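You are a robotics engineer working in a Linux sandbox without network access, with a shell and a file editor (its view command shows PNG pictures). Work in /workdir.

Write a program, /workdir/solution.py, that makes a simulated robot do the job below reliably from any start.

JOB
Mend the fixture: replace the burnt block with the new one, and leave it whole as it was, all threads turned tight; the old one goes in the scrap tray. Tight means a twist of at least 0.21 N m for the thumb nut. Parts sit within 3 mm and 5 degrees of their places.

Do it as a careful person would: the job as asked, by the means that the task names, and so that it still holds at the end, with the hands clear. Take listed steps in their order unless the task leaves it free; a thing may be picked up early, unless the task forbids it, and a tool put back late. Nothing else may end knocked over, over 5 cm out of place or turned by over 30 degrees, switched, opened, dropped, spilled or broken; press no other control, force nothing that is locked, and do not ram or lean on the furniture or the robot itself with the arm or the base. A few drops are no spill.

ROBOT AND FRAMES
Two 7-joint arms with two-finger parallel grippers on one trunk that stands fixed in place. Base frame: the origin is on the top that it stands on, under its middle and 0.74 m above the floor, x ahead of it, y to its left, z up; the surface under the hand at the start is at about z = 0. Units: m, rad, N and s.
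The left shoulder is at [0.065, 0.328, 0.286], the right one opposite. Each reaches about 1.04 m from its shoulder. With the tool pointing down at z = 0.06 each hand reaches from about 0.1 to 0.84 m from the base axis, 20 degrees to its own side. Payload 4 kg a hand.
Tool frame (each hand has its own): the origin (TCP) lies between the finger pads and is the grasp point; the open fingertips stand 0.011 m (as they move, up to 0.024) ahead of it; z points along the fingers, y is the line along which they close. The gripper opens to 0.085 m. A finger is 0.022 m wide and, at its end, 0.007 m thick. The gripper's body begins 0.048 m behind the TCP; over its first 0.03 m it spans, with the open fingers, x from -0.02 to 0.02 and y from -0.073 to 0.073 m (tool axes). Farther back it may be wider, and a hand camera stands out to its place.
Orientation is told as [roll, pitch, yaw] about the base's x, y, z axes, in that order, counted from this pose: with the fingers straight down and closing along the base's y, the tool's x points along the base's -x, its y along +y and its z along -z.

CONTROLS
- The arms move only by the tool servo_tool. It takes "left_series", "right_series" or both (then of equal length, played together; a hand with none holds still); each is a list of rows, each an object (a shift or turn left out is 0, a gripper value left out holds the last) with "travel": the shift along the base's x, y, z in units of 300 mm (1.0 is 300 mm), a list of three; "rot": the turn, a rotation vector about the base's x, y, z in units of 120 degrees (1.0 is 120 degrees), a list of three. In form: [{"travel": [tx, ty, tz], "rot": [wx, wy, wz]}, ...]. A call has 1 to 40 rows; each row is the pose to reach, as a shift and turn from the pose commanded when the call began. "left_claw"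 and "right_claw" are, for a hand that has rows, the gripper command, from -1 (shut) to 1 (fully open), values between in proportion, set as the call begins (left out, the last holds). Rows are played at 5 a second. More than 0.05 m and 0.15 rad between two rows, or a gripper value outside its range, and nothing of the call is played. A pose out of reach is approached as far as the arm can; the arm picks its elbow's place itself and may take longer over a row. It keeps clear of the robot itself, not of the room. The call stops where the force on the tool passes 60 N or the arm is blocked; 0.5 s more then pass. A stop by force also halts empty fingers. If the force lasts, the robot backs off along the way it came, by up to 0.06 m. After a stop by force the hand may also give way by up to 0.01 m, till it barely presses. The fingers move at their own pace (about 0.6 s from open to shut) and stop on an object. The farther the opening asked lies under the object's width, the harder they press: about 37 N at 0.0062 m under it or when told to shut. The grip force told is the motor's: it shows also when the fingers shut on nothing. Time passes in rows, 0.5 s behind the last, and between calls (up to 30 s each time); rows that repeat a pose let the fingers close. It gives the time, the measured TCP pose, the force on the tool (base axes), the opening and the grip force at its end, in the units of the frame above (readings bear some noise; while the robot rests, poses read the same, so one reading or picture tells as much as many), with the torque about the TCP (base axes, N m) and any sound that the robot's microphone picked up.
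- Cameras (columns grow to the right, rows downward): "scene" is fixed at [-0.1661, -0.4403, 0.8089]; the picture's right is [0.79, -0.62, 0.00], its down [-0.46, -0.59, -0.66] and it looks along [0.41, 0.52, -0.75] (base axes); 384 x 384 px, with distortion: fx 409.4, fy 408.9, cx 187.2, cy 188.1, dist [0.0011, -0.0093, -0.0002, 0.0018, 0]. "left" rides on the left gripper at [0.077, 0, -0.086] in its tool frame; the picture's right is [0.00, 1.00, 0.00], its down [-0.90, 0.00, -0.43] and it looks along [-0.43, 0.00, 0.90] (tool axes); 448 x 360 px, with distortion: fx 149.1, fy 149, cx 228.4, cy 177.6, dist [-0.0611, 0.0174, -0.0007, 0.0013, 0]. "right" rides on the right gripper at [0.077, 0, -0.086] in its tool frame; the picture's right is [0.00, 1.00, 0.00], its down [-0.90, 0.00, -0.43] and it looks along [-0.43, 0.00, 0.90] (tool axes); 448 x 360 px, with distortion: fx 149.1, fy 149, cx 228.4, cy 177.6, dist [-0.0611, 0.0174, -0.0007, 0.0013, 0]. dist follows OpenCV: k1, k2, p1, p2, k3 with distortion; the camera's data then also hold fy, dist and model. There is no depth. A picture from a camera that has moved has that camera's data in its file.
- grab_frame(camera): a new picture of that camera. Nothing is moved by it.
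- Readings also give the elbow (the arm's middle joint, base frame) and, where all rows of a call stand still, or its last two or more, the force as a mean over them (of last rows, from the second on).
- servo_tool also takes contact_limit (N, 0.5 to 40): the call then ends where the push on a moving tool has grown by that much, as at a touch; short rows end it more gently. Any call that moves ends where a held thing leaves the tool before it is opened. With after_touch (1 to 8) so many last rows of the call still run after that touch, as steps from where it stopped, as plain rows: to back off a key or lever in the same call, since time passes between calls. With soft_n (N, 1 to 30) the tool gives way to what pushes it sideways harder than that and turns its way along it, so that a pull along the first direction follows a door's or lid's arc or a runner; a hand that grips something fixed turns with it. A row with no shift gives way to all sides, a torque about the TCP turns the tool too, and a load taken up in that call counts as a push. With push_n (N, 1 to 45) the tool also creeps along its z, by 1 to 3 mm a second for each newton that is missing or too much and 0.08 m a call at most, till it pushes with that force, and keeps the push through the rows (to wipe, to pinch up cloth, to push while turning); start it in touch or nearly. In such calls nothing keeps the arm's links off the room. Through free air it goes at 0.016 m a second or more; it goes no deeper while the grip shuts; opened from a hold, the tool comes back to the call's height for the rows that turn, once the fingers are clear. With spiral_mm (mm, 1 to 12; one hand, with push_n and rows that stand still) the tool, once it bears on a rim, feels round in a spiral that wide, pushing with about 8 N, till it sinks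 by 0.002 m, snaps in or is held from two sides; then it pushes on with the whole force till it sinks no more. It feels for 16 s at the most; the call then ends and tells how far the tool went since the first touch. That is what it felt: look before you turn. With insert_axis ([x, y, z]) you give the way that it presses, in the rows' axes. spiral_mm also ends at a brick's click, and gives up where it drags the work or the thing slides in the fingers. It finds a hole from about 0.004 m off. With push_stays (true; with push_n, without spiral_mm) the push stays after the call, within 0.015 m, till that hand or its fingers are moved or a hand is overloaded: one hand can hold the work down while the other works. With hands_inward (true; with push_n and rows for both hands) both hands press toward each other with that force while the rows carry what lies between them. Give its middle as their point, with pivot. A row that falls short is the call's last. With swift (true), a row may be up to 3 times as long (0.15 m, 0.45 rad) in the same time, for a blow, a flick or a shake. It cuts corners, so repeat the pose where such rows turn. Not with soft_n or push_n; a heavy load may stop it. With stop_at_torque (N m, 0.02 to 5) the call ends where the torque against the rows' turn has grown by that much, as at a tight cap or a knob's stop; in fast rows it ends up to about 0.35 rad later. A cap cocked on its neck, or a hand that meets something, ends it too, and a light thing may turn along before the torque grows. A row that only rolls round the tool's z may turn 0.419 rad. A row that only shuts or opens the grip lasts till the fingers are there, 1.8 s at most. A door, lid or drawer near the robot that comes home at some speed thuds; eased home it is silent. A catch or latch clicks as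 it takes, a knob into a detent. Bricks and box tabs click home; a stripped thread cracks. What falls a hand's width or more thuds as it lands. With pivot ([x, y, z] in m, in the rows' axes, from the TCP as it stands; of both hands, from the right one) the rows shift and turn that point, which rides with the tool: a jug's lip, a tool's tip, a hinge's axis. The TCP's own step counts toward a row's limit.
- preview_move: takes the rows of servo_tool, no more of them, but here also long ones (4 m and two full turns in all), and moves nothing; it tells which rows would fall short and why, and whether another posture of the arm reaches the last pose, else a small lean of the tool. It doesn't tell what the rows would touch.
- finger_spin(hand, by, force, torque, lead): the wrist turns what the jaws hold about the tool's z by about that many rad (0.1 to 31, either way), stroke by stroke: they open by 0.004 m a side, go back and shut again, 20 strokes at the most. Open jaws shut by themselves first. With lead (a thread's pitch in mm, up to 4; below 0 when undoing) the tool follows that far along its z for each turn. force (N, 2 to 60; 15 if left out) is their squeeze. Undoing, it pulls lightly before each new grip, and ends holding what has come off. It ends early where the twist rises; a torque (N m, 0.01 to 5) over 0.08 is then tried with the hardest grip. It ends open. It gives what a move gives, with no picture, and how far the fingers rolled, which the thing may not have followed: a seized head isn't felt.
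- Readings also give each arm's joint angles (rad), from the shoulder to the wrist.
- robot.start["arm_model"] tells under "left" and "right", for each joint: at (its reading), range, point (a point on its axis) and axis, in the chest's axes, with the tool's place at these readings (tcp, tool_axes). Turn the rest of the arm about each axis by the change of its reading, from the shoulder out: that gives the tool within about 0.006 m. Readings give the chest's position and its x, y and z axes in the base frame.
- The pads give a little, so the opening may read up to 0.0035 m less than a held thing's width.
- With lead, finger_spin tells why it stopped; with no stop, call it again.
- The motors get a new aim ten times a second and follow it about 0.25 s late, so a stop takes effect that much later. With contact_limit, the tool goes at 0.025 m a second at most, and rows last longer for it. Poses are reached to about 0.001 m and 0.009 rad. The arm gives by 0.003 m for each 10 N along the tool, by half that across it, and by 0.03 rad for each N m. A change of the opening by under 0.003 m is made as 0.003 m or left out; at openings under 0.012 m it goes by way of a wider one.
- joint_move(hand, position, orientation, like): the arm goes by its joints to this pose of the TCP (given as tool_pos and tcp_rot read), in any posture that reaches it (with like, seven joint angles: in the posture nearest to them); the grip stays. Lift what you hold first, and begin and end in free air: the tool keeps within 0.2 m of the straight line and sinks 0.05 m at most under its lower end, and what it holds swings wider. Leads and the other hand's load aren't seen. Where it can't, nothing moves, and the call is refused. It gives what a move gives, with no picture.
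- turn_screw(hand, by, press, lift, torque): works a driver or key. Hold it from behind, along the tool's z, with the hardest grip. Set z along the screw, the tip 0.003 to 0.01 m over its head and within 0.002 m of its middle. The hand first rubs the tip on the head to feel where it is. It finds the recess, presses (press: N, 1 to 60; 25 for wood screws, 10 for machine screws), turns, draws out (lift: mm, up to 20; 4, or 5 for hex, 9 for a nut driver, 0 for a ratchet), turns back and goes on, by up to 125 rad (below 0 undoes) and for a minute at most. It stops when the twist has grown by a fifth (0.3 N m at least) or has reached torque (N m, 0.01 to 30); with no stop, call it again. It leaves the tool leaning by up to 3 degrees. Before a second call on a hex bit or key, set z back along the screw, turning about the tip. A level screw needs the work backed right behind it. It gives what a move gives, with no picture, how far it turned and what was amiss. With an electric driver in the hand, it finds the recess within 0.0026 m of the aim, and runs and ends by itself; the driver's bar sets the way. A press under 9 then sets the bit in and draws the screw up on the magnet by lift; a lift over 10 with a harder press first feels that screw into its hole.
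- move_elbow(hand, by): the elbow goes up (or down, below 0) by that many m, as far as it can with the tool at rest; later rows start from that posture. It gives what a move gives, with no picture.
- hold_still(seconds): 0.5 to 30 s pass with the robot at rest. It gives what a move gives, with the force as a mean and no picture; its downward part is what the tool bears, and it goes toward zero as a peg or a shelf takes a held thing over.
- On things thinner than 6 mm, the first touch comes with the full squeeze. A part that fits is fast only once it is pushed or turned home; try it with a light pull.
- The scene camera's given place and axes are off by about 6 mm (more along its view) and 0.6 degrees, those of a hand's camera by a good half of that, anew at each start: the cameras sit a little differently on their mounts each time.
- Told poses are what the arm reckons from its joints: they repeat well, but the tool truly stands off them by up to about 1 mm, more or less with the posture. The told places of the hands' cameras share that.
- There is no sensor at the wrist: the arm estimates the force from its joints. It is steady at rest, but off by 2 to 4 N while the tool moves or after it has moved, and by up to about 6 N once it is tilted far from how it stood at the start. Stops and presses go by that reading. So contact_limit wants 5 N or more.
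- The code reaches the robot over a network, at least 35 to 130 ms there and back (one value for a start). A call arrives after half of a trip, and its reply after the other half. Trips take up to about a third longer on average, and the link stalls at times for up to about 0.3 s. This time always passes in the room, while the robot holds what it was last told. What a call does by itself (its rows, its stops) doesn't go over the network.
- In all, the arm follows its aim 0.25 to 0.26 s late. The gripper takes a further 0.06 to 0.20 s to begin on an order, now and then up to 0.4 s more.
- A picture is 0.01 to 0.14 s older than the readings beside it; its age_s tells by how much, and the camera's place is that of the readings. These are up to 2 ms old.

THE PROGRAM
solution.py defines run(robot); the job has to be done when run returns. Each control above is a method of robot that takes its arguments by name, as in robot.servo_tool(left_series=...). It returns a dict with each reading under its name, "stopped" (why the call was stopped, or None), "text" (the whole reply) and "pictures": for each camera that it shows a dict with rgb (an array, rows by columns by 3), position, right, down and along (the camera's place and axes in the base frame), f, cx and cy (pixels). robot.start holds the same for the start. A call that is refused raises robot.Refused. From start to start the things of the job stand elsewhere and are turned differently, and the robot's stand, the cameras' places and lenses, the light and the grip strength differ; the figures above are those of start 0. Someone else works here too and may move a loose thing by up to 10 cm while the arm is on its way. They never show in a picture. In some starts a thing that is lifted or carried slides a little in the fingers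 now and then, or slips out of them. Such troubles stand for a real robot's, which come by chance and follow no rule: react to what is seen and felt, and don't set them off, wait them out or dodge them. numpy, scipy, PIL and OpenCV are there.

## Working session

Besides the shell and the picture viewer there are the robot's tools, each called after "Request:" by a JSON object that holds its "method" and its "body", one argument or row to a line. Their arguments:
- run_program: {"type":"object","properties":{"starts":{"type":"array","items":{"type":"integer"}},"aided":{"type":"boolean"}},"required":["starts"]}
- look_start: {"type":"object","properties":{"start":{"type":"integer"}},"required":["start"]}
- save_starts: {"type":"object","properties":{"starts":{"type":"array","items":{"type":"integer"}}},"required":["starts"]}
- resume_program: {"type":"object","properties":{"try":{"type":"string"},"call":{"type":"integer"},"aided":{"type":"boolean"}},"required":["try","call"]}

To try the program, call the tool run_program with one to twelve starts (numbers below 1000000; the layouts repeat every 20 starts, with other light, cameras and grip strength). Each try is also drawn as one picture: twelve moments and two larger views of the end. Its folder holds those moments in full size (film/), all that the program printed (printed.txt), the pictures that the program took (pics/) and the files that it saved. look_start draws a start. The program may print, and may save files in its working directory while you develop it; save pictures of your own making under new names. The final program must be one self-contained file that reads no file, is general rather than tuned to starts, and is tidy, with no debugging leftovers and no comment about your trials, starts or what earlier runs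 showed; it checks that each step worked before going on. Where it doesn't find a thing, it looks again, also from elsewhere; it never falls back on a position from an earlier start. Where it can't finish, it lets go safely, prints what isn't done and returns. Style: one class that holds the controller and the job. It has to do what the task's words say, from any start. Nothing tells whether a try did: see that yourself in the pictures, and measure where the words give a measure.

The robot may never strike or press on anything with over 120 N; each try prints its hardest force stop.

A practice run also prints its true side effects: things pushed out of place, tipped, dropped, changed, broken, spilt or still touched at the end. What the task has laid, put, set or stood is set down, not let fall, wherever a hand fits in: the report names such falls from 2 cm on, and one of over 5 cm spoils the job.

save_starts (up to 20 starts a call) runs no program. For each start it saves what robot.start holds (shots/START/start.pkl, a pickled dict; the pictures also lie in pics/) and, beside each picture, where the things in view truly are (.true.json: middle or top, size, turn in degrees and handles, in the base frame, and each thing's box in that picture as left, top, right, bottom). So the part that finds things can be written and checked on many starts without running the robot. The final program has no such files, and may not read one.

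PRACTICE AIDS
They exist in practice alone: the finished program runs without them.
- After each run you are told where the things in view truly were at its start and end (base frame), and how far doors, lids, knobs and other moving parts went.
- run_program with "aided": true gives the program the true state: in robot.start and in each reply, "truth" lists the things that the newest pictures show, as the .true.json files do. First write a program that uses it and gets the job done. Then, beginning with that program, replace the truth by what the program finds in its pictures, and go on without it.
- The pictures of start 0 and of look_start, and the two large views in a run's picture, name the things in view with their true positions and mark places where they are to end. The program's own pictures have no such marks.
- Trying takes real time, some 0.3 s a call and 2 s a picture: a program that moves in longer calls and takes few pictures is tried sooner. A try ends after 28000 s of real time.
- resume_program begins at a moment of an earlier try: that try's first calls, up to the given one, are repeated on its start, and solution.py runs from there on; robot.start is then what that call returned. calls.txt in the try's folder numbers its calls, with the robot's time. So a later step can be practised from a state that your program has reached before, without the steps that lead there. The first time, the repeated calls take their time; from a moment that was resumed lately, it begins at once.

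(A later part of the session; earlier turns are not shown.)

```bash
cd /workdir; sed -n 1,480p src/mend.py
```

```text
"""Mends the pin fixture: takes it apart, swaps the burnt block for the new one and builds it up again.

Things are found by fitting models of their edges to the pictures of the working hand's camera.
A frame is a 4 x 4 matrix. A tool pose is [x, y, z, yaw, tilt about x, tilt about y]; its yaw runs on
beyond a full turn, as the wrist does.
"""
from contextlib import suppress
from functools import lru_cache
from itertools import groupby, product
from types import SimpleNamespace as Record

import cv2
import numpy as np
from scipy.spatial.transform import Rotation


# ---------------------------------------------------------------- geometry

def frame(position=(0, 0, 0), turn=(0, 0, 0)):
    result = np.eye(4)
    result[:3, :3] = cv2.Rodrigues(np.array(turn, float))[0]
    result[:3, 3] = position
    return result


def apply(transform, points):
    return np.asarray(points, float) @ transform[:3, :3].T + transform[:3, 3]


def tool_frame(pose):
    return frame(pose[:3], (pose[4], pose[5], 0)) @ frame(turn=(0, 0, pose[3])) @ np.diag([-1.0, 1, -1, 1])


def tool_pose(tool):
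    tilt = tilt_of(-tool[:3, 2])
    return np.r_[tool[:3, 3], heading(-tool[:3, 0] @ frame(turn=(*tilt, 0))[:3, :3]), tilt]


def heading(vector):
    return np.arctan2(vector[1], vector[0])


def direction(angle):
    return np.array([np.cos(angle), np.sin(angle)])


def wrap(angle, period=2 * np.pi):
    return (angle + period / 2) % period - period / 2


def tilt_of(axis):
    """The turn about x and y that takes the vertical into this axis."""
    return np.arctan2(np.hypot(*axis[:2]), axis[2]) * direction(heading(axis) + np.pi / 2)


def at_height(pose, z):
    return np.r_[pose[:2], z, pose[3:]]


def ramp(value, low, high):
    return np.clip((value - low) / (high - low), 0, 1)


def prism(outline, bottom, top, is_round=False, drawn=True):
    """A convex upright solid; one without height is a mark on a face."""
    sides = np.roll(outline, -1, 0) - outline
    normals = np.c_[sides[:, 1], -sides[:, 0]] / np.linalg.norm(sides, axis=1)[:, None]
    walls = np.c_[normals, np.zeros(len(outline)), (normals * outline).sum(1)]
    return Record(outline=outline, bottom=bottom, top=top, is_round=is_round, drawn=drawn,
                  planes=np.r_[walls, [[0, 0, 1, top], [0, 0, -1, -bottom]]],
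                  corners=np.array([(x, y, z) for z in (bottom, top) for x, y in outline]))


def box(length, width, bottom, top, x=0.0, y=0.0, drawn=True):
    outline = np.array([[1, 1], [-1, 1], [-1, -1], [1, -1]]) * [length / 2, width / 2] + [x, y]
    return prism(outline, bottom, top, False, drawn)


def disc(diameter, bottom, top, x=0.0, y=0.0, drawn=True):
    outline = direction(np.arange(16) * np.pi / 8).T * diameter * 0.506 + [x, y]
    return prism(outline, bottom, top, True, drawn)


def shifted(solids, by):
    return [prism(s.outline + by[:2], s.bottom + by[2], s.top + by[2], s.is_round, s.drawn) for s in solids]


def hidden(solids, points, eye, margin):
    """Tells which of the points the solids, grown by the margin, hide from the eye."""
    result = np.zeros(len(points), bool)
    for solid in solids:
        if solid.top > solid.bottom:
            room = solid.planes[:, 3] + margin - points @ solid.planes[:, :3].T
            rate = (eye - points) @ solid.planes[:, :3].T
            rate[np.abs(rate) < 1e-12] = 1e-12
            enters = np.where(rate < 0, room / rate, 0).max(1)
            leaves = np.where(rate > 0, room / rate, 1).min(1)
            result |= enters < leaves
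    return result


def edge_points(solids, eye, with_sides):
    """Points along the top rims of the drawn solids, or along all edges, with the edges' directions."""
    starts, ends = [], []
    for solid in (s for s in solids if s.drawn or with_sides):
        low, high = np.split(solid.corners, 2)
        starts.append(high)
        ends.append(np.roll(high, -1, 0))
        if with_sides and solid.top > solid.bottom + 0.003:
            facing = solid.planes[:-2, :3] @ eye > solid.planes[:-2, 3]
            upright = (facing != np.roll(facing, 1)) | (not solid.is_round)
            starts += [low, low[upright]]
            ends += [np.roll(low, -1, 0), high[upright]]
    starts, spans = np.concatenate(starts), np.concatenate(ends) - np.concatenate(starts)
    lengths = np.linalg.norm(spans, axis=1)
    counts = np.ceil(lengths / 0.004).astype(int)
    edge = np.repeat(np.arange(len(counts)), counts)
    along = np.concatenate([(np.arange(count) + 0.5) / count for count in counts])
    return starts[edge] + spans[edge] * along[:, None], spans[edge] / lengths[edge, None]


def fingertip(gap):
    """How far the fingertips stand ahead of the TCP at this opening."""
    return np.sqrt(0.0572 ** 2 - (gap / 2 - 0.005) ** 2) - 0.0332


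def gripper_hulls(gap):
    """Corners of convex pieces that enclose fingers, links and palm, in the tool frame."""
    pad, tip = gap / 2, fingertip(gap)
    pieces = [
        [(0.011, pad, tip), (0.011, pad + 0.008, tip), (0.011, pad + 0.016, tip - 0.012),
         (0.0135, pad + 0.022, tip - 0.036), (0.011, pad, tip - 0.038)],
        [(0.0195, pad + 0.002, tip - 0.04), (0.0195, pad + 0.014, tip - 0.038), (0.0195, 0.02, -0.09),
         (0.0195, 0.007, -0.08)],
        [(0.0135, pad + 0.01, tip - 0.04), (0.0135, pad + 0.027, tip - 0.036),
         (0.0135, 0.045 + 0.65 * pad, -0.072), (0.0135, 0.03, -0.085)],
        [(0.02, 0, -0.05), (0.02, 0.022, -0.05), (0.0375, 0.04, -0.088), (0.0375, 0, -0.088)]]
    return [np.array([(front * x, side * y, z) for x, y, z in piece for front in (-1, 1)])
            for piece in pieces for side in (-1, 1)]


@lru_cache
def hand_points(gap):
    """Points that fill the gripper, its camera and the wrist, in the tool frame."""
    hulls = gripper_hulls(gap) + [box(0.05, 0.09, -0.12, -0.075, 0.08).corners,
                                  box(0.09, 0.09, -0.36, -0.11).corners]
    return np.concatenate([(share * hull[:, None] + (1 - share) * hull).reshape(-1, 3)
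                           for hull in hulls for share in (0.25, 0.5)])


# ---------------------------------------------------------------- what the job is made of

SIDES = {'left': 1, 'right': -1}
SHOULDER = np.array([0.065, 0.328, 0.286])
UPPER_ARM, FOREARM, WRIST_BEHIND_TCP = 0.421, 0.314, 0.31
# The left arm's column, and the mast with its foot; then the circles outside which a hand can turn freely.
POSTS = [disc(0.13, 0, 0.7, 0.06, 0.33), box(0.13, 0.05, 0, 0.7, -0.045), box(0.19, 0.055, 0, 0.125, -0.025),
         disc(0.1, 0, 0.1)]
ROUND_POSTS = (((0.06, 0.33), 0.19), ((-0.02, 0), 0.15))
WRIST_SWING = 0.75 * np.pi
TRAVEL_HEIGHT, OVERVIEW_HEIGHT, CLEAR_HEIGHT = 0.145, 0.32, 0.39
# The hand can lean far with its camera up, but less far with its camera down.
FAR_LEAN, LEAN = 1.02, 0.55
PRESS = 0.003
GOOD_FIT = 0.55
AT_REST = (0.005, 0.005, 0.0002, 0.002, 0.002, 0.1)
ANYHOW = (0.005, 0.005, 0.005, 0.15, 0.15, 0.15)
FLOORS = (0, 0.004, 0.012, 0.036, 0.076)

STUDS = (-0.06, 0.06)
STUD_TIP, THREAD_START, STUD_LEDGE = 0.0885, 0.0835, 0.076
PITCH, THREAD_TURNS = 0.00125, 6
TIGHTENING_TORQUE = 0.5
BASE_SIZE = np.array([0.1946, 0.103])
BASE = ([box(*BASE_SIZE, 0, 0.012)]
        + [disc(0.023, 0.012, 0.028, x, drawn=False) for x in STUDS]
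        + [disc(0.008, 0.028, STUD_TIP, x, drawn=False) for x in STUDS]
        + [box(0.004, 0.025, 0.012, 0.017, x, drawn=False) for x in (-0.028, 0.028)])

UPRIGHT, ON_SIDE, ON_END, OVERTURNED = (0, 0, 0), (np.pi / 2, 0, 0), (0, np.pi / 2, 0), (np.pi, 0, 0)

# A kind's frame lies in the middle of its underside, x along its length. The fingertips stay `clear` above
# that underside, `rests` are the ways it can lie, `catches` the heights at which it can snag going on,
# and `sure` is the score at which a search accepts it.
NUT = Record(size=(0.03, 0.03, 0.015), is_round=True, colour='brass', sure=0.57, clear=0.0024,
             rests=(UPRIGHT, ON_END, OVERTURNED), catches=(STUD_TIP,),
             solids=[disc(0.03, 0.0045, 0.015), disc(0.015, 0, 0.0045)] + [disc(0.0085, z, z) for z in (0, 0.015)])
SLEEVE = Record(size=(0.02, 0.02, 0.03), is_round=True, colour='pale', sure=0.7, clear=0.006,
                rests=(UPRIGHT, ON_END), catches=(STUD_TIP, STUD_LEDGE),
                solids=[disc(0.02, 0, 0.03)] + [disc(0.008, z, z) for z in (0, 0.03)])
BAR = Record(size=(0.152, 0.026, 0.022), is_round=False, colour='pale and red', sure=0.62, clear=0.009,
             rests=(UPRIGHT, ON_SIDE, OVERTURNED), catches=(STUD_TIP - 0.012, STUD_LEDGE - 0.012),
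             solids=[box(0.152, 0.026, 0.012, 0.022), box(0.05, 0.024, 0, 0.012, drawn=False)]
             + [disc(0.009, z, z, x) for x, z in product(STUDS, (0.012, 0.022))])
PLATE = Record(size=(0.152, 0.056, 0.008), is_round=False, colour='grey', sure=0.62, clear=0.0018,
               rests=(UPRIGHT, OVERTURNED), catches=(STUD_TIP, STUD_LEDGE),
               solids=[box(0.152, 0.056, 0, 0.008)] + [box(0.025, 0.011, z, z) for z in (0, 0.008)]
               + [disc(0.009, z, z, x) for x, z in product(STUDS, (0, 0.008))]
               + [box(0.074, 0.004, 0.008, 0.01, 0, y) for y in (-0.026, 0.026)])
BLOCK = Record(size=(0.048, 0.03, 0.016), is_round=False, colour='brass', sure=0.52, clear=0.005,
               rests=(UPRIGHT, ON_SIDE, ON_END, OVERTURNED), catches=(0.017,),
               solids=[box(0.048, 0.03, 0, 0.016), box(0.022, 0.009, 0.016, 0.025, drawn=False)])
BURNT_BLOCK = Record(**{**vars(BLOCK), 'colour': 'brown'})
TRAY = Record(size=(0.13, 0.1, 0.028), is_round=False, colour='red', sure=0.58, rests=(UPRIGHT,),
              solids=[box(0.13, 0.1, 0, 0.004, drawn=False), box(0.13, 0.1, 0.028, 0.028)]
              + [box(0.003, 0.1, 0, 0.028, x, drawn=False) for x in (-0.0635, 0.0635)]
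              + [box(0.13, 0.003, 0, 0.028, 0, y, drawn=False) for y in (-0.0485, 0.0485)])

# Maps of the table top have x in their columns and y in their rows.
CELL, MAP_CORNER = 0.0025, np.array([-0.1, -0.6])
MAP = np.stack(np.meshgrid(np.arange(320), np.arange(480)), -1) * CELL + MAP_CORNER
WORK_AREA = (np.abs(MAP - (0.26, 0)) < (0.29, 0.52)).all(-1)


def cells(points):
    """The index of the map's cells under these points."""
    index = np.round((np.asarray(points)[..., :2] - MAP_CORNER) / CELL).astype(int)
    return np.clip(index[..., 1], 0, MAP.shape[0] - 1), np.clip(index[..., 0], 0, MAP.shape[1] - 1)


def brush(size):
    return cv2.getStructuringElement(cv2.MORPH_ELLIPSE, (size, size))


def distance_from(mask):
    return cv2.distanceTransform((mask == 0).astype(np.uint8), cv2.DIST_L2, 5) * CELL


def is_clear(pose, width, heights):
    """Tells whether the hand, opened for this width, is above all heights at the pose."""
    points = apply(tool_frame(pose), hand_points(width + 0.014))
    return (points[:, 2] > heights[cells(points)]).all()


def crowding(pose, width, obstacles):
    """The share of the hand that is low over obstacles at the pose."""
    points = apply(tool_frame(pose), hand_points(width + 0.014))
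    return np.mean(obstacles[cells(points)] * (points[:, 2] < 0.27))


def middle(kind, pose):
    return apply(pose, (0, 0, kind.size[2] / 2))


def span(kind, pose):
    """The heights of a thing's lowest and highest points."""
    heights = apply(pose, np.concatenate([solid.corners for solid in kind.solids]))[:, 2]
    return heights.min(), heights.max()


def jogged(kind, pose, shift, turn):
    """The frame of a thing that is turned about its middle and shifted."""
    centre = middle(kind, pose)
    return frame(centre + shift, turn) @ frame(-centre) @ pose


def laid(kind, turned, place, floor):
    """The frame of a thing that is turned this way and rests on the floor with its middle over the place."""
    return frame((*(place[:2] - middle(kind, turned)[:2]), floor - span(kind, turned)[0])) @ turned


def settled(kind, pose, floor):
    """The frame of a thing that has come to rest from this one, on the side that was lowest."""
    up = max((sign * pose[:3, axis] for axis, sign in product(range(3), (1, -1))), key=lambda axis: axis[2])
    return laid(kind, frame(turn=(*-tilt_of(up), 0)) @ pose, middle(kind, pose), floor)


def overturned(kind, pose):
    """The frame of a thing that is turned over while its main body stays in place."""
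    return pose @ frame((0, 0, kind.solids[0].bottom + kind.solids[0].top), OVERTURNED)


def righted(kind, pose):
    """The same frame, but with its z upward for a sleeve, whose ends are alike."""
    return overturned(kind, pose) if kind is SLEEVE and pose[2, 2] < -0.1 else pose


def is_level(pose):
    return pose[2, 2] > 0.999


# ---------------------------------------------------------------- pictures

def project(view, points, camera=None):
    camera = view.camera if camera is None else camera
    local = (points - camera[:3, 3]) @ camera[:3, :3]
    depth = np.maximum(local[..., 2], 1e-3)
    x, y = local[..., 0] / depth, local[..., 1] / depth
    fx, fy, cx, cy, k1, k2, p1, p2, k3 = view.lens
    r = np.minimum(x * x + y * y, 6)
    return np.clip(np.stack([fx * (x * k + 2 * p1 * x * y + p2 * (r + 2 * x * x)) + cx,
                             fy * (y * k + p1 * (r + 2 * y * y) + 2 * p2 * x * y) + cy], -1), -5000, 5000)


def sample(image, pixels):
    flat = pixels.reshape(-1, 2).astype(np.float32)
    padded = np.pad(flat, ((0, 1024 - len(flat) % 1024), (0, 0))).reshape(-1, 1024, 2)
    values = cv2.remap(image, padded, None, cv2.INTER_LINEAR).reshape(-1, *image.shape[2:])
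    return values[:len(flat)].reshape(pixels.shape[:-1] + image.shape[2:])


def from_above(view, image, z):
    """The map that the picture gives of the level plane at this height."""
    return sample(image, project(view, np.dstack([MAP, np.full(MAP.shape[:2], z)])))


def silhouette(view, hulls):
    mask = np.zeros(view.image.shape[:2], np.float32)
    for hull in hulls:
        cv2.fillConvexPoly(mask, cv2.convexHull(np.round(project(view, hull)).astype(np.int32)), 1.0)
    return mask


def hulls_of(things):
    return [apply(pose, s.corners) for solids, pose in things for s in solids if s.top > s.bottom]


def place_camera(view, camera):
    """Sets where the view was taken from, and masks the gripper in it."""
    view.camera = camera
    gripper = [] if view.tool is None else [apply(view.tool, hull) for hull in gripper_hulls(view.gap)]
    view.open = cv2.erode(1 - silhouette(view, gripper), np.ones((3, 3), np.uint8), borderValue=0)


def camera_frame(picture):
    axes = Rotation.from_matrix(np.array([picture['right'], picture['down'], picture['along']]).T)
    return frame(picture['position'], axes.as_rotvec())


def make_view(picture, camera, tool=None, gap=None):
    """A picture with its camera, and with a map for each colour that matters."""
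    lens = (picture['f'], picture.get('fy', picture['f']), picture['cx'] - 0.5, picture['cy'] - 0.5,
            *picture.get('dist', [0] * 5))
    view = Record(told=camera, tool=tool, gap=gap, lens=lens,
                  image=cv2.GaussianBlur(picture['rgb'].astype(np.float32), (0, 0), 0.6))
    place_camera(view, view.told)
    balanced = view.image
    if tool is not None:
        gripper = view.image[cv2.erode(1 - view.open, brush(15)) > 0]
        cast = gripper[np.ptp(gripper, axis=1) < 8 + 0.3 * gripper.mean(1)].mean(0)
        balanced = view.image * cast.mean() / cast
    log = np.log(balanced + 8)
    red, blue = log[..., 0] - log[..., 1], log[..., 2] - log[..., 1]
    grey = ramp(np.abs(blue - red), 0.2, 0.1) * ramp(np.abs(red), 0.28, 0.16)
    warm = ramp(red, -0.08, 0.05) * ramp(red, 0.7, 0.5)
    glare = ramp(view.image[..., :2].min(-1), 225, 245)
    view.colours = {'mat': ramp(red + blue, -0.15, -0.35) * ramp(red, -0.15, -0.3) * ramp(blue, -0.45, -0.3),
                    'red': ramp(red, 0.35, 0.55) * ramp(blue, -0.45, -0.3),
                    'brass': np.maximum(warm * ramp(red - blue, 0.25, 0.5) * ramp(blue, -0.12, -0.28), glare),
                    'brown': warm * ramp(red - blue, 0.08, 0.2),
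                    'grey': grey,
                    'pale': grey * ramp(balanced[..., 0], 60, 90)}
    view.colours['pale and red'] = np.maximum(view.colours['pale'], view.colours['red'])
    return view


def visible_edges(view, solids, pose, others, with_sides):
    """The model's edge points that the view can show, with their pixels and the edges' normals there."""
    eye = apply(np.linalg.inv(pose), view.camera[:3, 3])
    points, directions = edge_points(solids, eye, with_sides)
    seen = ~hidden(solids, points, eye, -0.0003)
    for other, other_pose in others:
        into = np.linalg.inv(other_pose) @ pose
        seen &= ~hidden(other, apply(into, points), apply(into, eye), 0.0005)
    pixels = project(view, apply(pose, points))
    along = project(view, apply(pose, points + directions * 1e-4)) - pixels
    size = np.linalg.norm(along, axis=1)
    seen &= (sample(view.open, pixels) > 0.99) & (size > 0.01)
    return points[seen], pixels[seen], along[seen, ::-1] * [1, -1] / size[seen, None]


def edge_strength(view, pixels, normals):
    along = normals[..., ::-1] * [1, -1]
    step = sum(sample(view.image, pixels + along * k + normals * 0.75)
               - sample(view.image, pixels + along * k - normals * 0.75) for k in (-1, 0, 1))
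    return np.linalg.norm(step, axis=-1) / 3


def best_shift(view, pixels, normals, reach):
    shifts = np.array(list(product(np.arange(-reach, reach + 1.0), repeat=2)))
    strength = edge_strength(view, pixels + shifts[:, None], normals[None])
    return shifts[(strength / (strength + 20)).mean(1).argmax()]


def match_edges(view, pixels, normals, reach):
    """For each pixel, the nearest strong edge along its normal and how far that edge can be trusted."""
    steps = np.arange(-reach - 0.5, reach + 0.51, 0.5)
    strength = edge_strength(view, pixels[:, None] + steps[:, None] * normals[:, None], normals[:, None])
    before, here, after = strength[:, :-2], strength[:, 1:-1], strength[:, 2:]
    merit = ((here >= before) & (here > after)) * here / (here + 20) * np.exp(-0.5 * (steps[1:-1] / reach) ** 2)
    best = np.arange(len(pixels)), merit.argmax(1)
    curve = np.minimum(before[best] + after[best] - 2 * here[best], -1e-6)
    offsets = (steps[1:-1][best[1]] + 0.25 * (before[best] - after[best]) / curve) * (merit[best] > 0)
    return pixels + offsets[:, None] * normals, ramp(here[best], 5, 20) * (merit[best] > 0)


def fit_edges(views, solids, pose_of, spread, search, others=(), with_sides=False, camera_of=None):
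    """Finds the parameters, each expected within its spread of 0, that lay the model's edges on the views'.

    Returns them, and for each point of the edges how well the views bear it out.
    """
    def errors(values):
        pose = pose_of(values)
        return np.concatenate([
            ((project(view, apply(pose, points), camera_of and camera_of(values, view)) - found) * normals).sum(1)
            for view, points, found, normals, _ in matches])

    x, spread = np.zeros(len(spread)), np.array(spread, float)
    for reach in (3, 3, 2, 1.5, 1.5) if search > 4 else (3, 2, 1.5):
        matches = []
        for view in views:
            if camera_of:
                place_camera(view, camera_of(x, view))
            points, pixels, normals = visible_edges(view, solids, pose_of(x), others, with_sides)
            if len(points) >= 10:
                found, trust = match_edges(view, pixels + best_shift(view, pixels, normals, search), normals, reach)
                matches.append((view, points, found, normals, trust))
        if not matches:
            return x, np.zeros(1)
        trust = np.concatenate([match[-1] for match in matches])
        for step in range(1, 7):
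            error = errors(x)
            slopes = np.stack([(errors(x + nudge / 100) - error) * 100 for nudge in np.diag(spread)], 1)
            weights = trust / (1 + (error / max(0.5, (reach + search) / step)) ** 2)
            x = x - spread * np.linalg.solve(slopes.T @ (slopes * weights[:, None]) + np.eye(len(x)),
                                             slopes.T @ (weights * error) + x / spread)
        search = 0
    return x, trust * np.exp(-0.5 * (errors(x) / 0.8) ** 2)


def cover(views, rewards, ground, kind, guess):
    """Shakes a thing about over the ground, ever less, keeping the frames that cover most of the views' rewards."""
    rng, corners, centre = np.random.default_rng(0), kind.solids[0].corners, middle(kind, guess)
    points = apply(guess, rng.dirichlet(np.full(len(corners), 1 / len(corners)), 60) @ corners) - centre
    best, reach = np.zeros((1, 6)), 0.008 + 0.2 * kind.size[0]
    for scale in 0.7 ** np.arange(10):
        tries = rng.choice(best, 1000) + rng.normal(size=(1000, 6)) * scale * (reach, reach, 0.012, 0.12, 0.12, 0.45)
        moved = points @ Rotation.from_rotvec(-tries[:, 3:]).as_matrix() + centre + tries[:, None, :3]
        gains = sum(sample(reward, project(view, moved)) for view, reward in zip(views, rewards))
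        gain = np.where(ground[cells(moved)] & (moved[..., 2] > 0), gains, -len(views)).mean(1)
        strayed = np.linalg.norm(moved[..., :2] - centre[:2], axis=-1).min(1) > 0.025
        best = tries[np.argsort(9 * strayed - gain)[:30]]
    return jogged(kind, guess, *np.split(best.mean(0), 2))


# ---------------------------------------------------------------- the controller and the job

class Mender:
    """Does the job with one arm, the one across from the fixture; the other waits at the side."""

    def __init__(self, robot):
        self.robot, self.reading = robot, robot.start
        self.aims, self.brackets = {}, {}
        for hand in SIDES:
            self.hand = hand
            self.aim = self.measured()
            self.brackets[hand] = np.linalg.inv(tool_frame(self.aim)) @ camera_frame(robot.start['pictures'][hand])
        self.camera_error = np.eye(4)
        self.fixture = None
        self.good_posture = None
        self.held = None
        self.mat_seen = np.zeros(MAP.shape[:2], bool)
        self.taken_spots = []
        self.rng = np.random.default_rng(0)

        def part(name, kind, x=0.0, z=0.0):
            return Record(name=name, kind=kind, seat=np.array([x, 0, z]), pose=None, grip=None, width=None,
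                          square=False, state='found', misses=0)

        self.nuts = [part('thumb nut', NUT, x, 0.076) for x in STUDS]
        self.bar = part('bridge bar', BAR, z=0.054)
        self.sleeves = [part('sleeve', SLEEVE, x, 0.036) for x in STUDS]
        self.plate = part('nest plate', PLATE, z=0.028)
        self.burnt = part('burnt block', BURNT_BLOCK, z=0.012)
        self.new = part('new block', BLOCK, z=0.012)
        self.tray = part('scrap tray', TRAY)
        self.stack = [self.burnt, self.plate, *self.sleeves, self.bar, *self.nuts]

    # ------------------------------------------------------------ the job
```

```bash
cd /workdir; sed -n 480,930p src/mend.py
```

```text
    # ------------------------------------------------------------ the job

    def run(self):
        steps = [('find the fixture', self.find_fixture), ('find the new block and the tray', self.survey_table)]
        steps += [(f'take off a {p.name}', self.take_off, p) for p in self.stack[:0:-1]]
        steps += [('put the burnt block in the tray', self.scrap)]
        steps += [(f'fit a {p.name}', self.put_on, p) for p in [self.new, *self.stack[1:]]]
        steps += [('check the finished job', self.inspect)]
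        for number, (_, action, *parts) in enumerate(steps):
            try:
                action(*parts)
            except (RuntimeError, self.robot.Refused) as trouble:
                print(f'Stopped: {trouble}. Not done:', '; '.join(step[0] for step in steps[number:]))
                break
        self.withdraw()

    def take_off(self, part):
        self.bring(part, self.lay_aside, self.is_aside)

    def scrap(self):
        self.bring(self.burnt, self.lay_in_tray, self.is_in_tray)

    def put_on(self, part):
        for _ in range(3):
            self.bring(part, self.mount, self.is_mounted)
            if part.kind is not NUT or self.screw_on(part):
                return
            part.state = 'found'
        raise RuntimeError('a thumb nut will not go tight')

    def bring(self, part, deliver, has_arrived):
        """Picks the part up and delivers it, from wherever it is, till it is seen to have arrived.

        A part that could not be gripped squarely is laid aside first, to be gripped anew.
        """
        for _ in range(14):
            self.regain_posture()
            self.find(part)
            if has_arrived(part):
                return
            if self.pick(part):
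                (deliver if part.square else self.lay_aside)(part)
            elif part.misses % 3 == 2:
                self.make_room(part)
        raise RuntimeError(f'the {part.name} could not be brought to its place')

    def make_room(self, part):
        """Lays aside one of the parts that lie on the mat close to this one."""
        for other in (*self.stack, self.new):
            is_close = np.linalg.norm((other.pose - part.pose)[:2, 3]) < 0.04 + part.kind.size[0] / 2
            if other is not part and is_close and other.pose[2, 3] < 0.003 and self.pick(other):
                return self.lay_aside(other)

    def inspect(self):
        for part in (self.bar, *self.nuts):
            self.find(part)
            if not self.is_seated(part):
                raise RuntimeError(f'the {part.name} is not in its place')
        self.scrap()

    def withdraw(self):
        try:
            if self.held:
                self.lay_aside(self.held)
        except (RuntimeError, self.robot.Refused):
            self.set_down(self.held, at_height(self.aim, self.aim[2] - span(self.held.kind, self.held_pose())[0]))
        self.move(at_height(self.aim, max(self.aim[2], OVERVIEW_HEIGHT)))

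    # ------------------------------------------------------------ where parts belong

    def seat_of(self, part, z=None):
        return self.fixture @ frame(part.seat if z is None else (*part.seat[:2], z))

    def offset(self, part):
        """Where the part is from its seat, in the fixture's axes."""
        return apply(np.linalg.inv(self.seat_of(part)), part.pose[:3, 3])

    def is_lined_up(self, part):
        turn = wrap(heading(part.pose[:, 0]) - heading(self.fixture[:, 0]), np.pi)
        return (np.hypot(*self.offset(part)[:2]) < 0.003 and part.pose[2, 2] > 0.997
                and (part.kind.is_round or abs(turn) < 0.08))

    def is_seated(self, part):
        return self.is_lined_up(part) and abs(self.offset(part)[2]) < 0.003

    def is_mounted(self, part):
        """Tells whether the part was felt to go all the way down, and is seen to have stayed there."""
        return (part.state == 'bedded' and self.is_lined_up(part)
                and self.offset(part)[2] < (0.01 if part.kind is NUT else 0.003))

    def is_aside(self, part):
        return part.state == 'set down' and part.pose[2, 2] > 0.98 and part.pose[2, 3] < 0.003

    def is_in_tray(self, part):
        """Tells whether the part lies in the tray. One that fell in is set down anew, if the hand gets at it."""
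        if part.state != 'set down' and part.misses < 6:
            return False
        self.find(self.tray)
        place = apply(np.linalg.inv(self.tray.pose), middle(part.kind, part.pose))
        return (np.abs(place) < [0.052, 0.037, 0.02]).all()

    # ------------------------------------------------------------ handling parts

    def pick(self, part):
        """Grips the part and lifts it; tells whether it is in the hand."""
        threaded = part.kind is NUT and self.is_lined_up(part) and part.pose[2, 3] < THREAD_START + 0.002
        if self.unscrew(part) if threaded else self.grasp(part):
            start = self.aim
            if not self.move(at_height(start, max(start[2] + 0.01, TRAVEL_HEIGHT)), step=0.01, guard=20) and self.held:
                self.set_down(part, start)
        part.misses = 0 if self.held else part.misses + 1
        return self.held is not None

    def grasp(self, part):
        """Shuts the fingers on the part, after a last look from close by if it lies loose."""
        if self.is_seated(part):
            part.pose = self.seat_of(part)
        try:
            pose, width = self.choose(self.grasps(part), f'grip the {part.name}', part)
        except RuntimeError:
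            return False
        across = tool_frame(pose)[:3, 1]
        back = np.cross(across, np.cross((0, 0, 1), across)) * max(0.03, np.ptp(span(part.kind, part.pose)) + 0.01)
        if not self.travel(pose + np.r_[back, 0, 0, 0], width + 0.014):
            return False
        if not self.is_lined_up(part):
            self.move(pose + np.r_[back, 0, 0, 0])
            planned = part.pose
            if not self.confirm(part, self.look()):
                return False
            shift = (middle(part.kind, part.pose) - middle(part.kind, planned)) * (1, 1, 0)
            if np.linalg.norm(shift) > 0.012 or part.pose[:3, 2] @ planned[:3, 2] < 0.9:
                return False
            part.pose = frame(shift) @ planned
            pose[:3] += shift
            self.move(pose + np.r_[back, 0, 0, 0])
        if self.lower(pose, step=0.006) and self.close_on(width):
            self.take_hold(part, width)
            return True
        self.open_to(width + 0.014)
        return False

    def closings(self, part):
        """The lines along which the fingers can close on the part, with its width along each."""
        kind, axes = part.kind, part.pose[:3, :3].T
        lines = [(axes[k], kind.size[k]) for k in ((2,) if kind.is_round else (0, 1, 2)) if kind.size[k] < 0.06]
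        if kind.is_round:
            yaw = self.yaw_at(part.pose[:3, 3]) if is_level(part.pose) else heading(axes[2])
            first = np.cross(axes[2], (*direction(yaw), 0)) if is_level(part.pose) else (*direction(yaw + np.pi / 2), 0)
            lines += [(apply(frame(turn=axes[2] * k * np.pi / 8), first), kind.size[1]) for k in range(8)]
        return [(sign * line, width) for line, width in lines if abs(line[2]) < 0.85 for sign in (1, -1)]

    def grasps(self, part):
        """Ways to grip the part, the more mixed the more often it was missed.

        A part that lies over is best taken with a lean, so that it can be stood up.
        """
        kind, centre = part.kind, middle(part.kind, part.pose)
        corners = np.clip(np.concatenate([solid.corners for solid in kind.solids]), -0.03, 0.03)
        clear = kind.clear if part.pose[2, 2] > 0.9 else 0.003
        places = (0, -0.02, 0.02, -0.04, 0.04, -0.06, 0.06) if kind.size[0] > 0.1 else (0,)
        for (across, width), lean in product(self.closings(part), (0, -0.25, 0.25, -LEAN, LEAN, FAR_LEAN)):
            down = tool_frame(np.r_[0, 0, 0, heading(across) - np.pi / 2, 0, 0])
            down = down @ frame(turn=(-np.arcsin(across[2]), 0, 0))
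            tool = down @ frame(turn=(0, lean, 0))
            up = righted(kind, tool_frame(np.zeros(6)) @ tool.T @ part.pose)[:3, 2]
            askew = np.linalg.norm(tilt_of(up))
            left_over = max(0, askew - (LEAN if up[0] > 0.3 else FAR_LEAN))
            reverses = part.grip is not None and tool[:3, 0] @ part.pose[:3, 0] * part.grip[0, 0] < -0.9
            cost = ((askew > 0.04) + 3 * (width != kind.size[1]) + 0.3 * abs(lean) + 0.5 * askew + 2 * left_over
                    + 2 * abs(across[2]) + 0.6 * reverses)
            depth = ((apply(part.pose, corners) - centre) @ down[:3, 2]).max() - clear
            for along, short in product(places, (0, 0.003, 0.007)):
                if short < depth + 0.001:
                    pads = depth - short - 0.008 * np.cos(lean) - 0.011 * abs(np.sin(lean))
                    place = centre + along * part.pose[:3, 0] + pads * down[:3, 2]
                    pose = tool_pose(frame(place - tool[:3, 2] * (fingertip(width) - 0.008)) @ tool)
                    yield cost + 40 * abs(along) + 250 * short + part.misses * self.rng.random(), pose, width

    def take_hold(self, part, width):
        """Notes how the part lies in the fingers, which have just centred it."""
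        level = tool_frame(np.zeros(6))
        turned = level @ np.linalg.inv(tool_frame(np.r_[self.measured()[:3], self.aim[3:]])) @ part.pose
        turned[1, 3] -= middle(part.kind, turned)[1]
        part.grip, part.width = level @ righted(part.kind, turned), width
        part.square = (is_level(part.pose) and is_level(turned) and width == part.kind.size[1]
                       and abs(turned[0, 3]) < 0.005)
        part.state, self.held = 'held', part

    def held_pose(self):
        return tool_frame(self.aim) @ self.held.grip

    def note_loss(self, part):
        """Notes that the part has left the fingers, and expects it under them."""
        pose = self.held_pose()
        part.pose = settled(part.kind, pose, self.heights([part])[cells(middle(part.kind, pose))])
        part.state, self.held = 'lost', None

    def sits_true(self, part):
        """Looks at the part in the fingers and measures it; tells whether it is still as it was gripped."""
        view = self.look()
        guess = view.tool @ part.grip
        spread = (0.003, 0.0007, 0.0005, 0.005, 0.01, 0.01)
        fit = self.fit_part(part, [view], guess, spread, 2, view.tool)
        moved = (middle(part.kind, fit.pose) - middle(part.kind, guess)) @ view.tool[:3, :3]
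        if fit.score < 0.45 or np.linalg.norm(moved) > 0.002:
            return False
        part.grip = frame((0.7 * moved[0], 0, 0)) @ part.grip
        return True

    def carrying_pose(self, part, place, floor, yaw, lean=(0, 0), most=FAR_LEAN):
        """The tool pose that rests the held part on the floor, as nearly upright as this much tilt can turn it."""
        tilt = -tilt_of((tool_frame(np.r_[0, 0, 0, yaw, 0, 0]) @ part.grip)[:3, 2])
        pose = np.r_[0, 0, 0, yaw, lean + tilt * most / max(most, np.linalg.norm(tilt))]
        turned = tool_frame(pose) @ part.grip
        pose[:3] = (laid(part.kind, turned, place, floor) - turned)[:3, 3]
        if not part.square:
            pose[2] -= min(0, apply(tool_frame(pose), hand_points(part.width + 0.014))[:, 2].min() - 0.001)
        return pose

    def yaw_for(self, part, along):
        """The tool's yaw at which the held part's length points this way."""
        return along - heading((tool_frame(np.zeros(6)) @ part.grip)[:, 0])

    def lay_aside(self, part):
        """Sets the held part down on a free spot of the mat, upright or turned toward that."""
        for attempt in range(5):
            options = []
            for cost, spot, yaws in self.free_spots(part):
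                for yaw, most in product(yaws, (FAR_LEAN,) if part.square else (FAR_LEAN, LEAN, 0.01)):
                    pose = self.carrying_pose(part, spot, 0, yaw, most=most)
                    planned = tool_frame(pose) @ part.grip
                    left_over = np.linalg.norm(tilt_of(planned[:3, 2]))
                    options.append((cost + 8 * left_over + 200 * span(part.kind, planned)[0], pose, part.width))
            pose, _ = self.choose(options, f'lay the {part.name} aside')
            if not self.travel(pose):
                if not self.held:
                    return
            elif attempt == 4 or self.spot_is_free(part, tool_frame(pose) @ part.grip):
                return self.set_down(part, pose)
        raise RuntimeError(f'the {part.name} could not be carried aside')

    def lay_in_tray(self, part):
        """Sets the held part down in the tray, leaning the hand where the tray is too near the shoulder."""
        if np.linalg.norm(self.aim[:2] - self.tray.pose[:2, 3]) > 0.06:
            self.find(self.tray)
        if not self.held:
            return
        options = []
        for x, turn, lean, aside in product((0, -0.02, 0.02), np.arange(12) * np.pi / 6, (0, 0.2, 0.35, 0.5),
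                                            (0, -0.6, 0.6, -1.2, 1.2)):
            place = apply(self.tray.pose, (x, 0, 0))
            outward = heading(place - self.shoulder()) + aside
            pose = self.carrying_pose(part, place, 0.004, outward + turn, lean * direction(outward + np.pi / 2))
            options.append((2 * lean + 10 * abs(x), pose, part.width))
        pose, _ = self.choose(options, 'reach into the tray')
        if self.travel(pose):
            self.set_down(part, pose)
        elif self.held:
            self.lay_aside(part)

    def set_down(self, part, pose):
        """Lowers the held part till it bears, lets go and rises."""
        self.move(at_height(pose, min(self.aim[2], pose[2] + 0.05)))
        self.lower(at_height(pose, min(self.aim[2], pose[2] + 0.01)), step=0.006)
        for depth in (PRESS, 2 * PRESS, 4 * PRESS):
            if not self.held or self.lag() > PRESS / 2 or not self.lower(at_height(pose, pose[2] - depth)):
                break
        self.release(part, pose, 'set down')

    def release(self, part, pose, state):
        """Lets go of the part, which rests where this tool pose was to bring it."""
        if self.held:
            planned = tool_frame(pose) @ part.grip
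            part.pose = settled(part.kind, planned, span(part.kind, planned)[0] if part.square else 0)
            part.state, self.held = state, None
            self.play([at_height(self.aim, self.measured()[2] - 0.0005)], part.width + 0.014)
            if np.hypot(*pose[4:]) > 0.1:
                self.move(np.r_[apply(tool_frame(self.aim), (0, 0, -0.035)), self.aim[3:]], step=0.008, guard=8)
        self.rise()

    def mount(self, part):
        """Puts the held part on its studs or into its seat; one that has slid in the fingers is laid aside."""
        kind, seat = part.kind, self.seat_of(part)[:3, 3]
        floor = THREAD_START if kind is NUT else seat[2]
        yaws = ([self.yaw_at(seat) + k * np.pi / 6 for k in range(12)] if kind.is_round else
                [self.yaw_for(part, heading(self.fixture[:, 0])) + k * np.pi for k in range(2)])
        pose, _ = self.choose(((0, self.carrying_pose(part, seat, floor, yaw), part.width) for yaw in yaws),
                              f'fit the {part.name}')
        stages = [pose[2] - floor + catch for catch in kind.catches]
        if self.travel(pose) and self.move(at_height(pose, stages[0] + 0.022)) and self.sits_true(part):
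            pose = self.carrying_pose(part, seat, floor, pose[3])
            self.settle(at_height(pose, stages[0] + 0.008))
            if all(self.sink(part, z) for z in stages) and self.bed(pose[2]):
                return self.release(part, pose, 'bedded')
        if self.held:
            self.rise()
        if self.held:
            self.lay_aside(part)

    def sink(self, part, z):
        """Gets the held part past a height at which it can snag, feeling round for the way if it does."""
        for radii in ((0.0003, 0.0013), (0.0013, 0.0024), (0.0024, 0.0035), None):
            if not self.held:
                return False
            if self.lower(at_height(self.aim, z - PRESS)):
                return True
            if radii is None or self.measured()[2] > z + 0.004:
                return False
            centre = at_height(self.aim, self.measured()[2] - 0.0024)
            share = np.linspace(0, 1, 25)
            spiral = np.tile(centre, (len(share), 1))
            spiral[:, :2] += (np.interp(share, (0, 1), radii) * direction(4 * np.pi * share)).T
            if not part.kind.is_round:
                spiral[:, 3] += 0.012 * np.sin(10 * np.pi * share)
            self.play([*spiral, centre])
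            if self.lag() < 0.0012:
                self.move(np.r_[self.measured()[:2], self.aim[2:]])

    def bed(self, z):
        """Lowers the held part the rest of the way; tells whether it came to bear at the right height."""
        self.lower(at_height(self.aim, z - 0.002), step=0.005)
        return self.held is not None and self.measured()[2] < z + 0.0025

    # ------------------------------------------------------------ threads

    def reach_for_nut(self, nut, z, sense):
        """Sets the open fingers round a nut whose underside is at this height on its stud.

        Returns the stroke that the hand has room for in this sense of turning, or 0 if it cannot get there.
        """
        place = self.seat_of(nut, z + NUT.clear + fingertip(NUT.size[1]))[:3, 3]
        yaws = self.neutral_yaw(place) + sense * np.linspace(-WRIST_SWING, WRIST_SWING, 33)
        heights = self.heights([nut])
        runs = groupby(yaws, lambda yaw: is_clear(np.r_[place, yaw, 0, 0], NUT.size[1], heights))
        widest = max((list(run) for has_room, run in runs if has_room), key=len, default=None)
        if widest:
            start = np.r_[place, widest[0], 0, 0]
            if self.travel(start, 0.042) and self.lower(start, step=0.006):
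                return widest[-1] - widest[0]
        return 0

    def comes_loose(self):
        """Pulls lightly on the gripped nut; tells whether it follows."""
        start, z = self.aim, self.measured()[2]
        self.move(at_height(start, start[2] + 0.004))
        follows = self.measured()[2] > z + 0.0028
        if not follows:
            self.move(start)
        return follows

    def unscrew(self, nut):
        """Turns the nut back stroke by stroke; tells whether it ends holding it."""
        to_go = max(THREAD_START - nut.pose[2, 3], 0)
        stroke = self.reach_for_nut(nut, THREAD_START - to_go, 1)
        start, turns = self.aim, 0
        while stroke and turns < 2 * THREAD_TURNS and self.close_on(NUT.size[1]):
            turns += stroke / (2 * np.pi)
            rise = min(turns * PITCH, to_go + 0.001)
            self.move(start + [0, 0, rise, stroke, 0, 0])
            if rise > to_go + 0.0005:
                nut.pose = self.seat_of(nut, THREAD_START)
                self.take_hold(nut, NUT.size[1])
                if self.comes_loose():
                    return True
                self.held = None
            self.open_to(0.042)
            self.move(start + [0, 0, rise, 0, 0, 0])
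        self.open_to(0.042)
        return False

    def screw_on(self, nut):
        """Runs the nut down its stud with a light grip, then tightens it; tells whether it is tight and home."""
        stroke = self.reach_for_nut(nut, THREAD_START, -1)
        if not stroke:
            return False
        start, free_turns = self.aim, THREAD_TURNS - 0.75
        count = int(np.ceil(free_turns * 2 * np.pi / -stroke - 0.01))
        for drop in np.linspace(0, free_turns * PITCH, count + 1)[1:]:
            gripped = self.close_on(NUT.size[1], 0.005)
            if gripped:
                self.move(start - [0, 0, drop + 0.001, free_turns * 2 * np.pi / count, 0, 0])
            self.open_to(0.042)
            if not gripped:
                return False
            self.move(start - [0, 0, drop, 0, 0, 0])
        proofs = 0
        for _ in range(5):
            self.move(at_height(start, max(self.aim[2], start[2] - THREAD_TURNS * PITCH)))
            self.reading = self.robot.finger_spin(hand=self.hand, by=12, lead=PITCH * 1000, force=40 if proofs else 15,
                                                  torque=TIGHTENING_TORQUE)
            self.aim = self.measured()
            proofs = proofs + 1 if 'torque' in (self.reading['stopped'] or '') else 0
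            if proofs == 2:
                break
        nut.pose = self.seat_of(nut)
        self.open_to(0.044)
        self.find(nut)
        return proofs == 2 and self.is_seated(nut)

    # ------------------------------------------------------------ finding things

    def look(self):
        """A view from the hand's camera, placed by the same readings as the hand's moves are."""
        picture, bracket = self.robot.grab_frame(camera=self.hand)['pictures'][self.hand], self.brackets[self.hand]
        tool = camera_frame(picture) @ np.linalg.inv(bracket)
        tool[:3, 3] = self.measured()[:3]
        view = make_view(picture, tool @ bracket, tool, self.gap())
        place_camera(view, view.told @ self.camera_error)
        if self.fixture is not None:
            self.note_mat(view)
        return view

    def note_mat(self, view):
        mat = cv2.erode(view.colours['mat'] * view.open, brush(3))
        self.mat_seen |= (from_above(view, mat, 0) > 0.8) & WORK_AREA

    def find_fixture(self):
        """Looks over the table with all cameras, then measures the likeliest place from near by."""
        for hand in SIDES:
            self.hand = hand
            self.move(at_height(self.aim, CLEAR_HEIGHT))
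        views = []
        for x, y, twist in ((0.25, 0.24, 0), (0.34, 0.18, 1.2), (0.3, 0.3, -1.2)):
            for hand in sorted(SIDES, key=lambda hand: self.aims[hand][1] * SIDES[hand]):
                self.hand = hand
                self.move(np.array([x, y * SIDES[hand], CLEAR_HEIGHT, twist * SIDES[hand] - np.pi, 0, 0]))
                views.append(self.look())
            picture = self.robot.grab_frame(camera='scene')['pictures']['scene']
            views.append(make_view(picture, camera_frame(picture)))
            guess = self.guess_fixture(views)
            working, idle = ('right', 'left') if guess[1, 3] > 0 else ('left', 'right')
            self.hand = idle
            place = (0.25, 0.62 * SIDES[idle], CLEAR_HEIGHT + 0.03)
            self.move(np.r_[place, self.neutral_yaw(place), 0, 0])
            self.hand = working
            self.good_posture = self.aim, self.reading[working + '_joint angles']
            if self.measure_fixture(guess):
                return
            self.move(at_height(self.aim, CLEAR_HEIGHT))
        raise RuntimeError('the fixture is not to be seen')

    @staticmethod
    def guess_fixture(views):
        """The place where something of the base's size stands on the mat, with brass over both studs."""
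        def seen(colour, z):
            return np.max([from_above(view, view.colours[colour] * view.open, z) for view in views], 0)

        mat, red, brass = seen('mat', 0.005), seen('red', 0.02), cv2.dilate(seen('brass', 0.09), brush(5))
        offsets = np.stack(np.meshgrid(np.arange(-56, 57), np.arange(-56, 57)), -1) * CELL
        best = (-np.inf, None)
```

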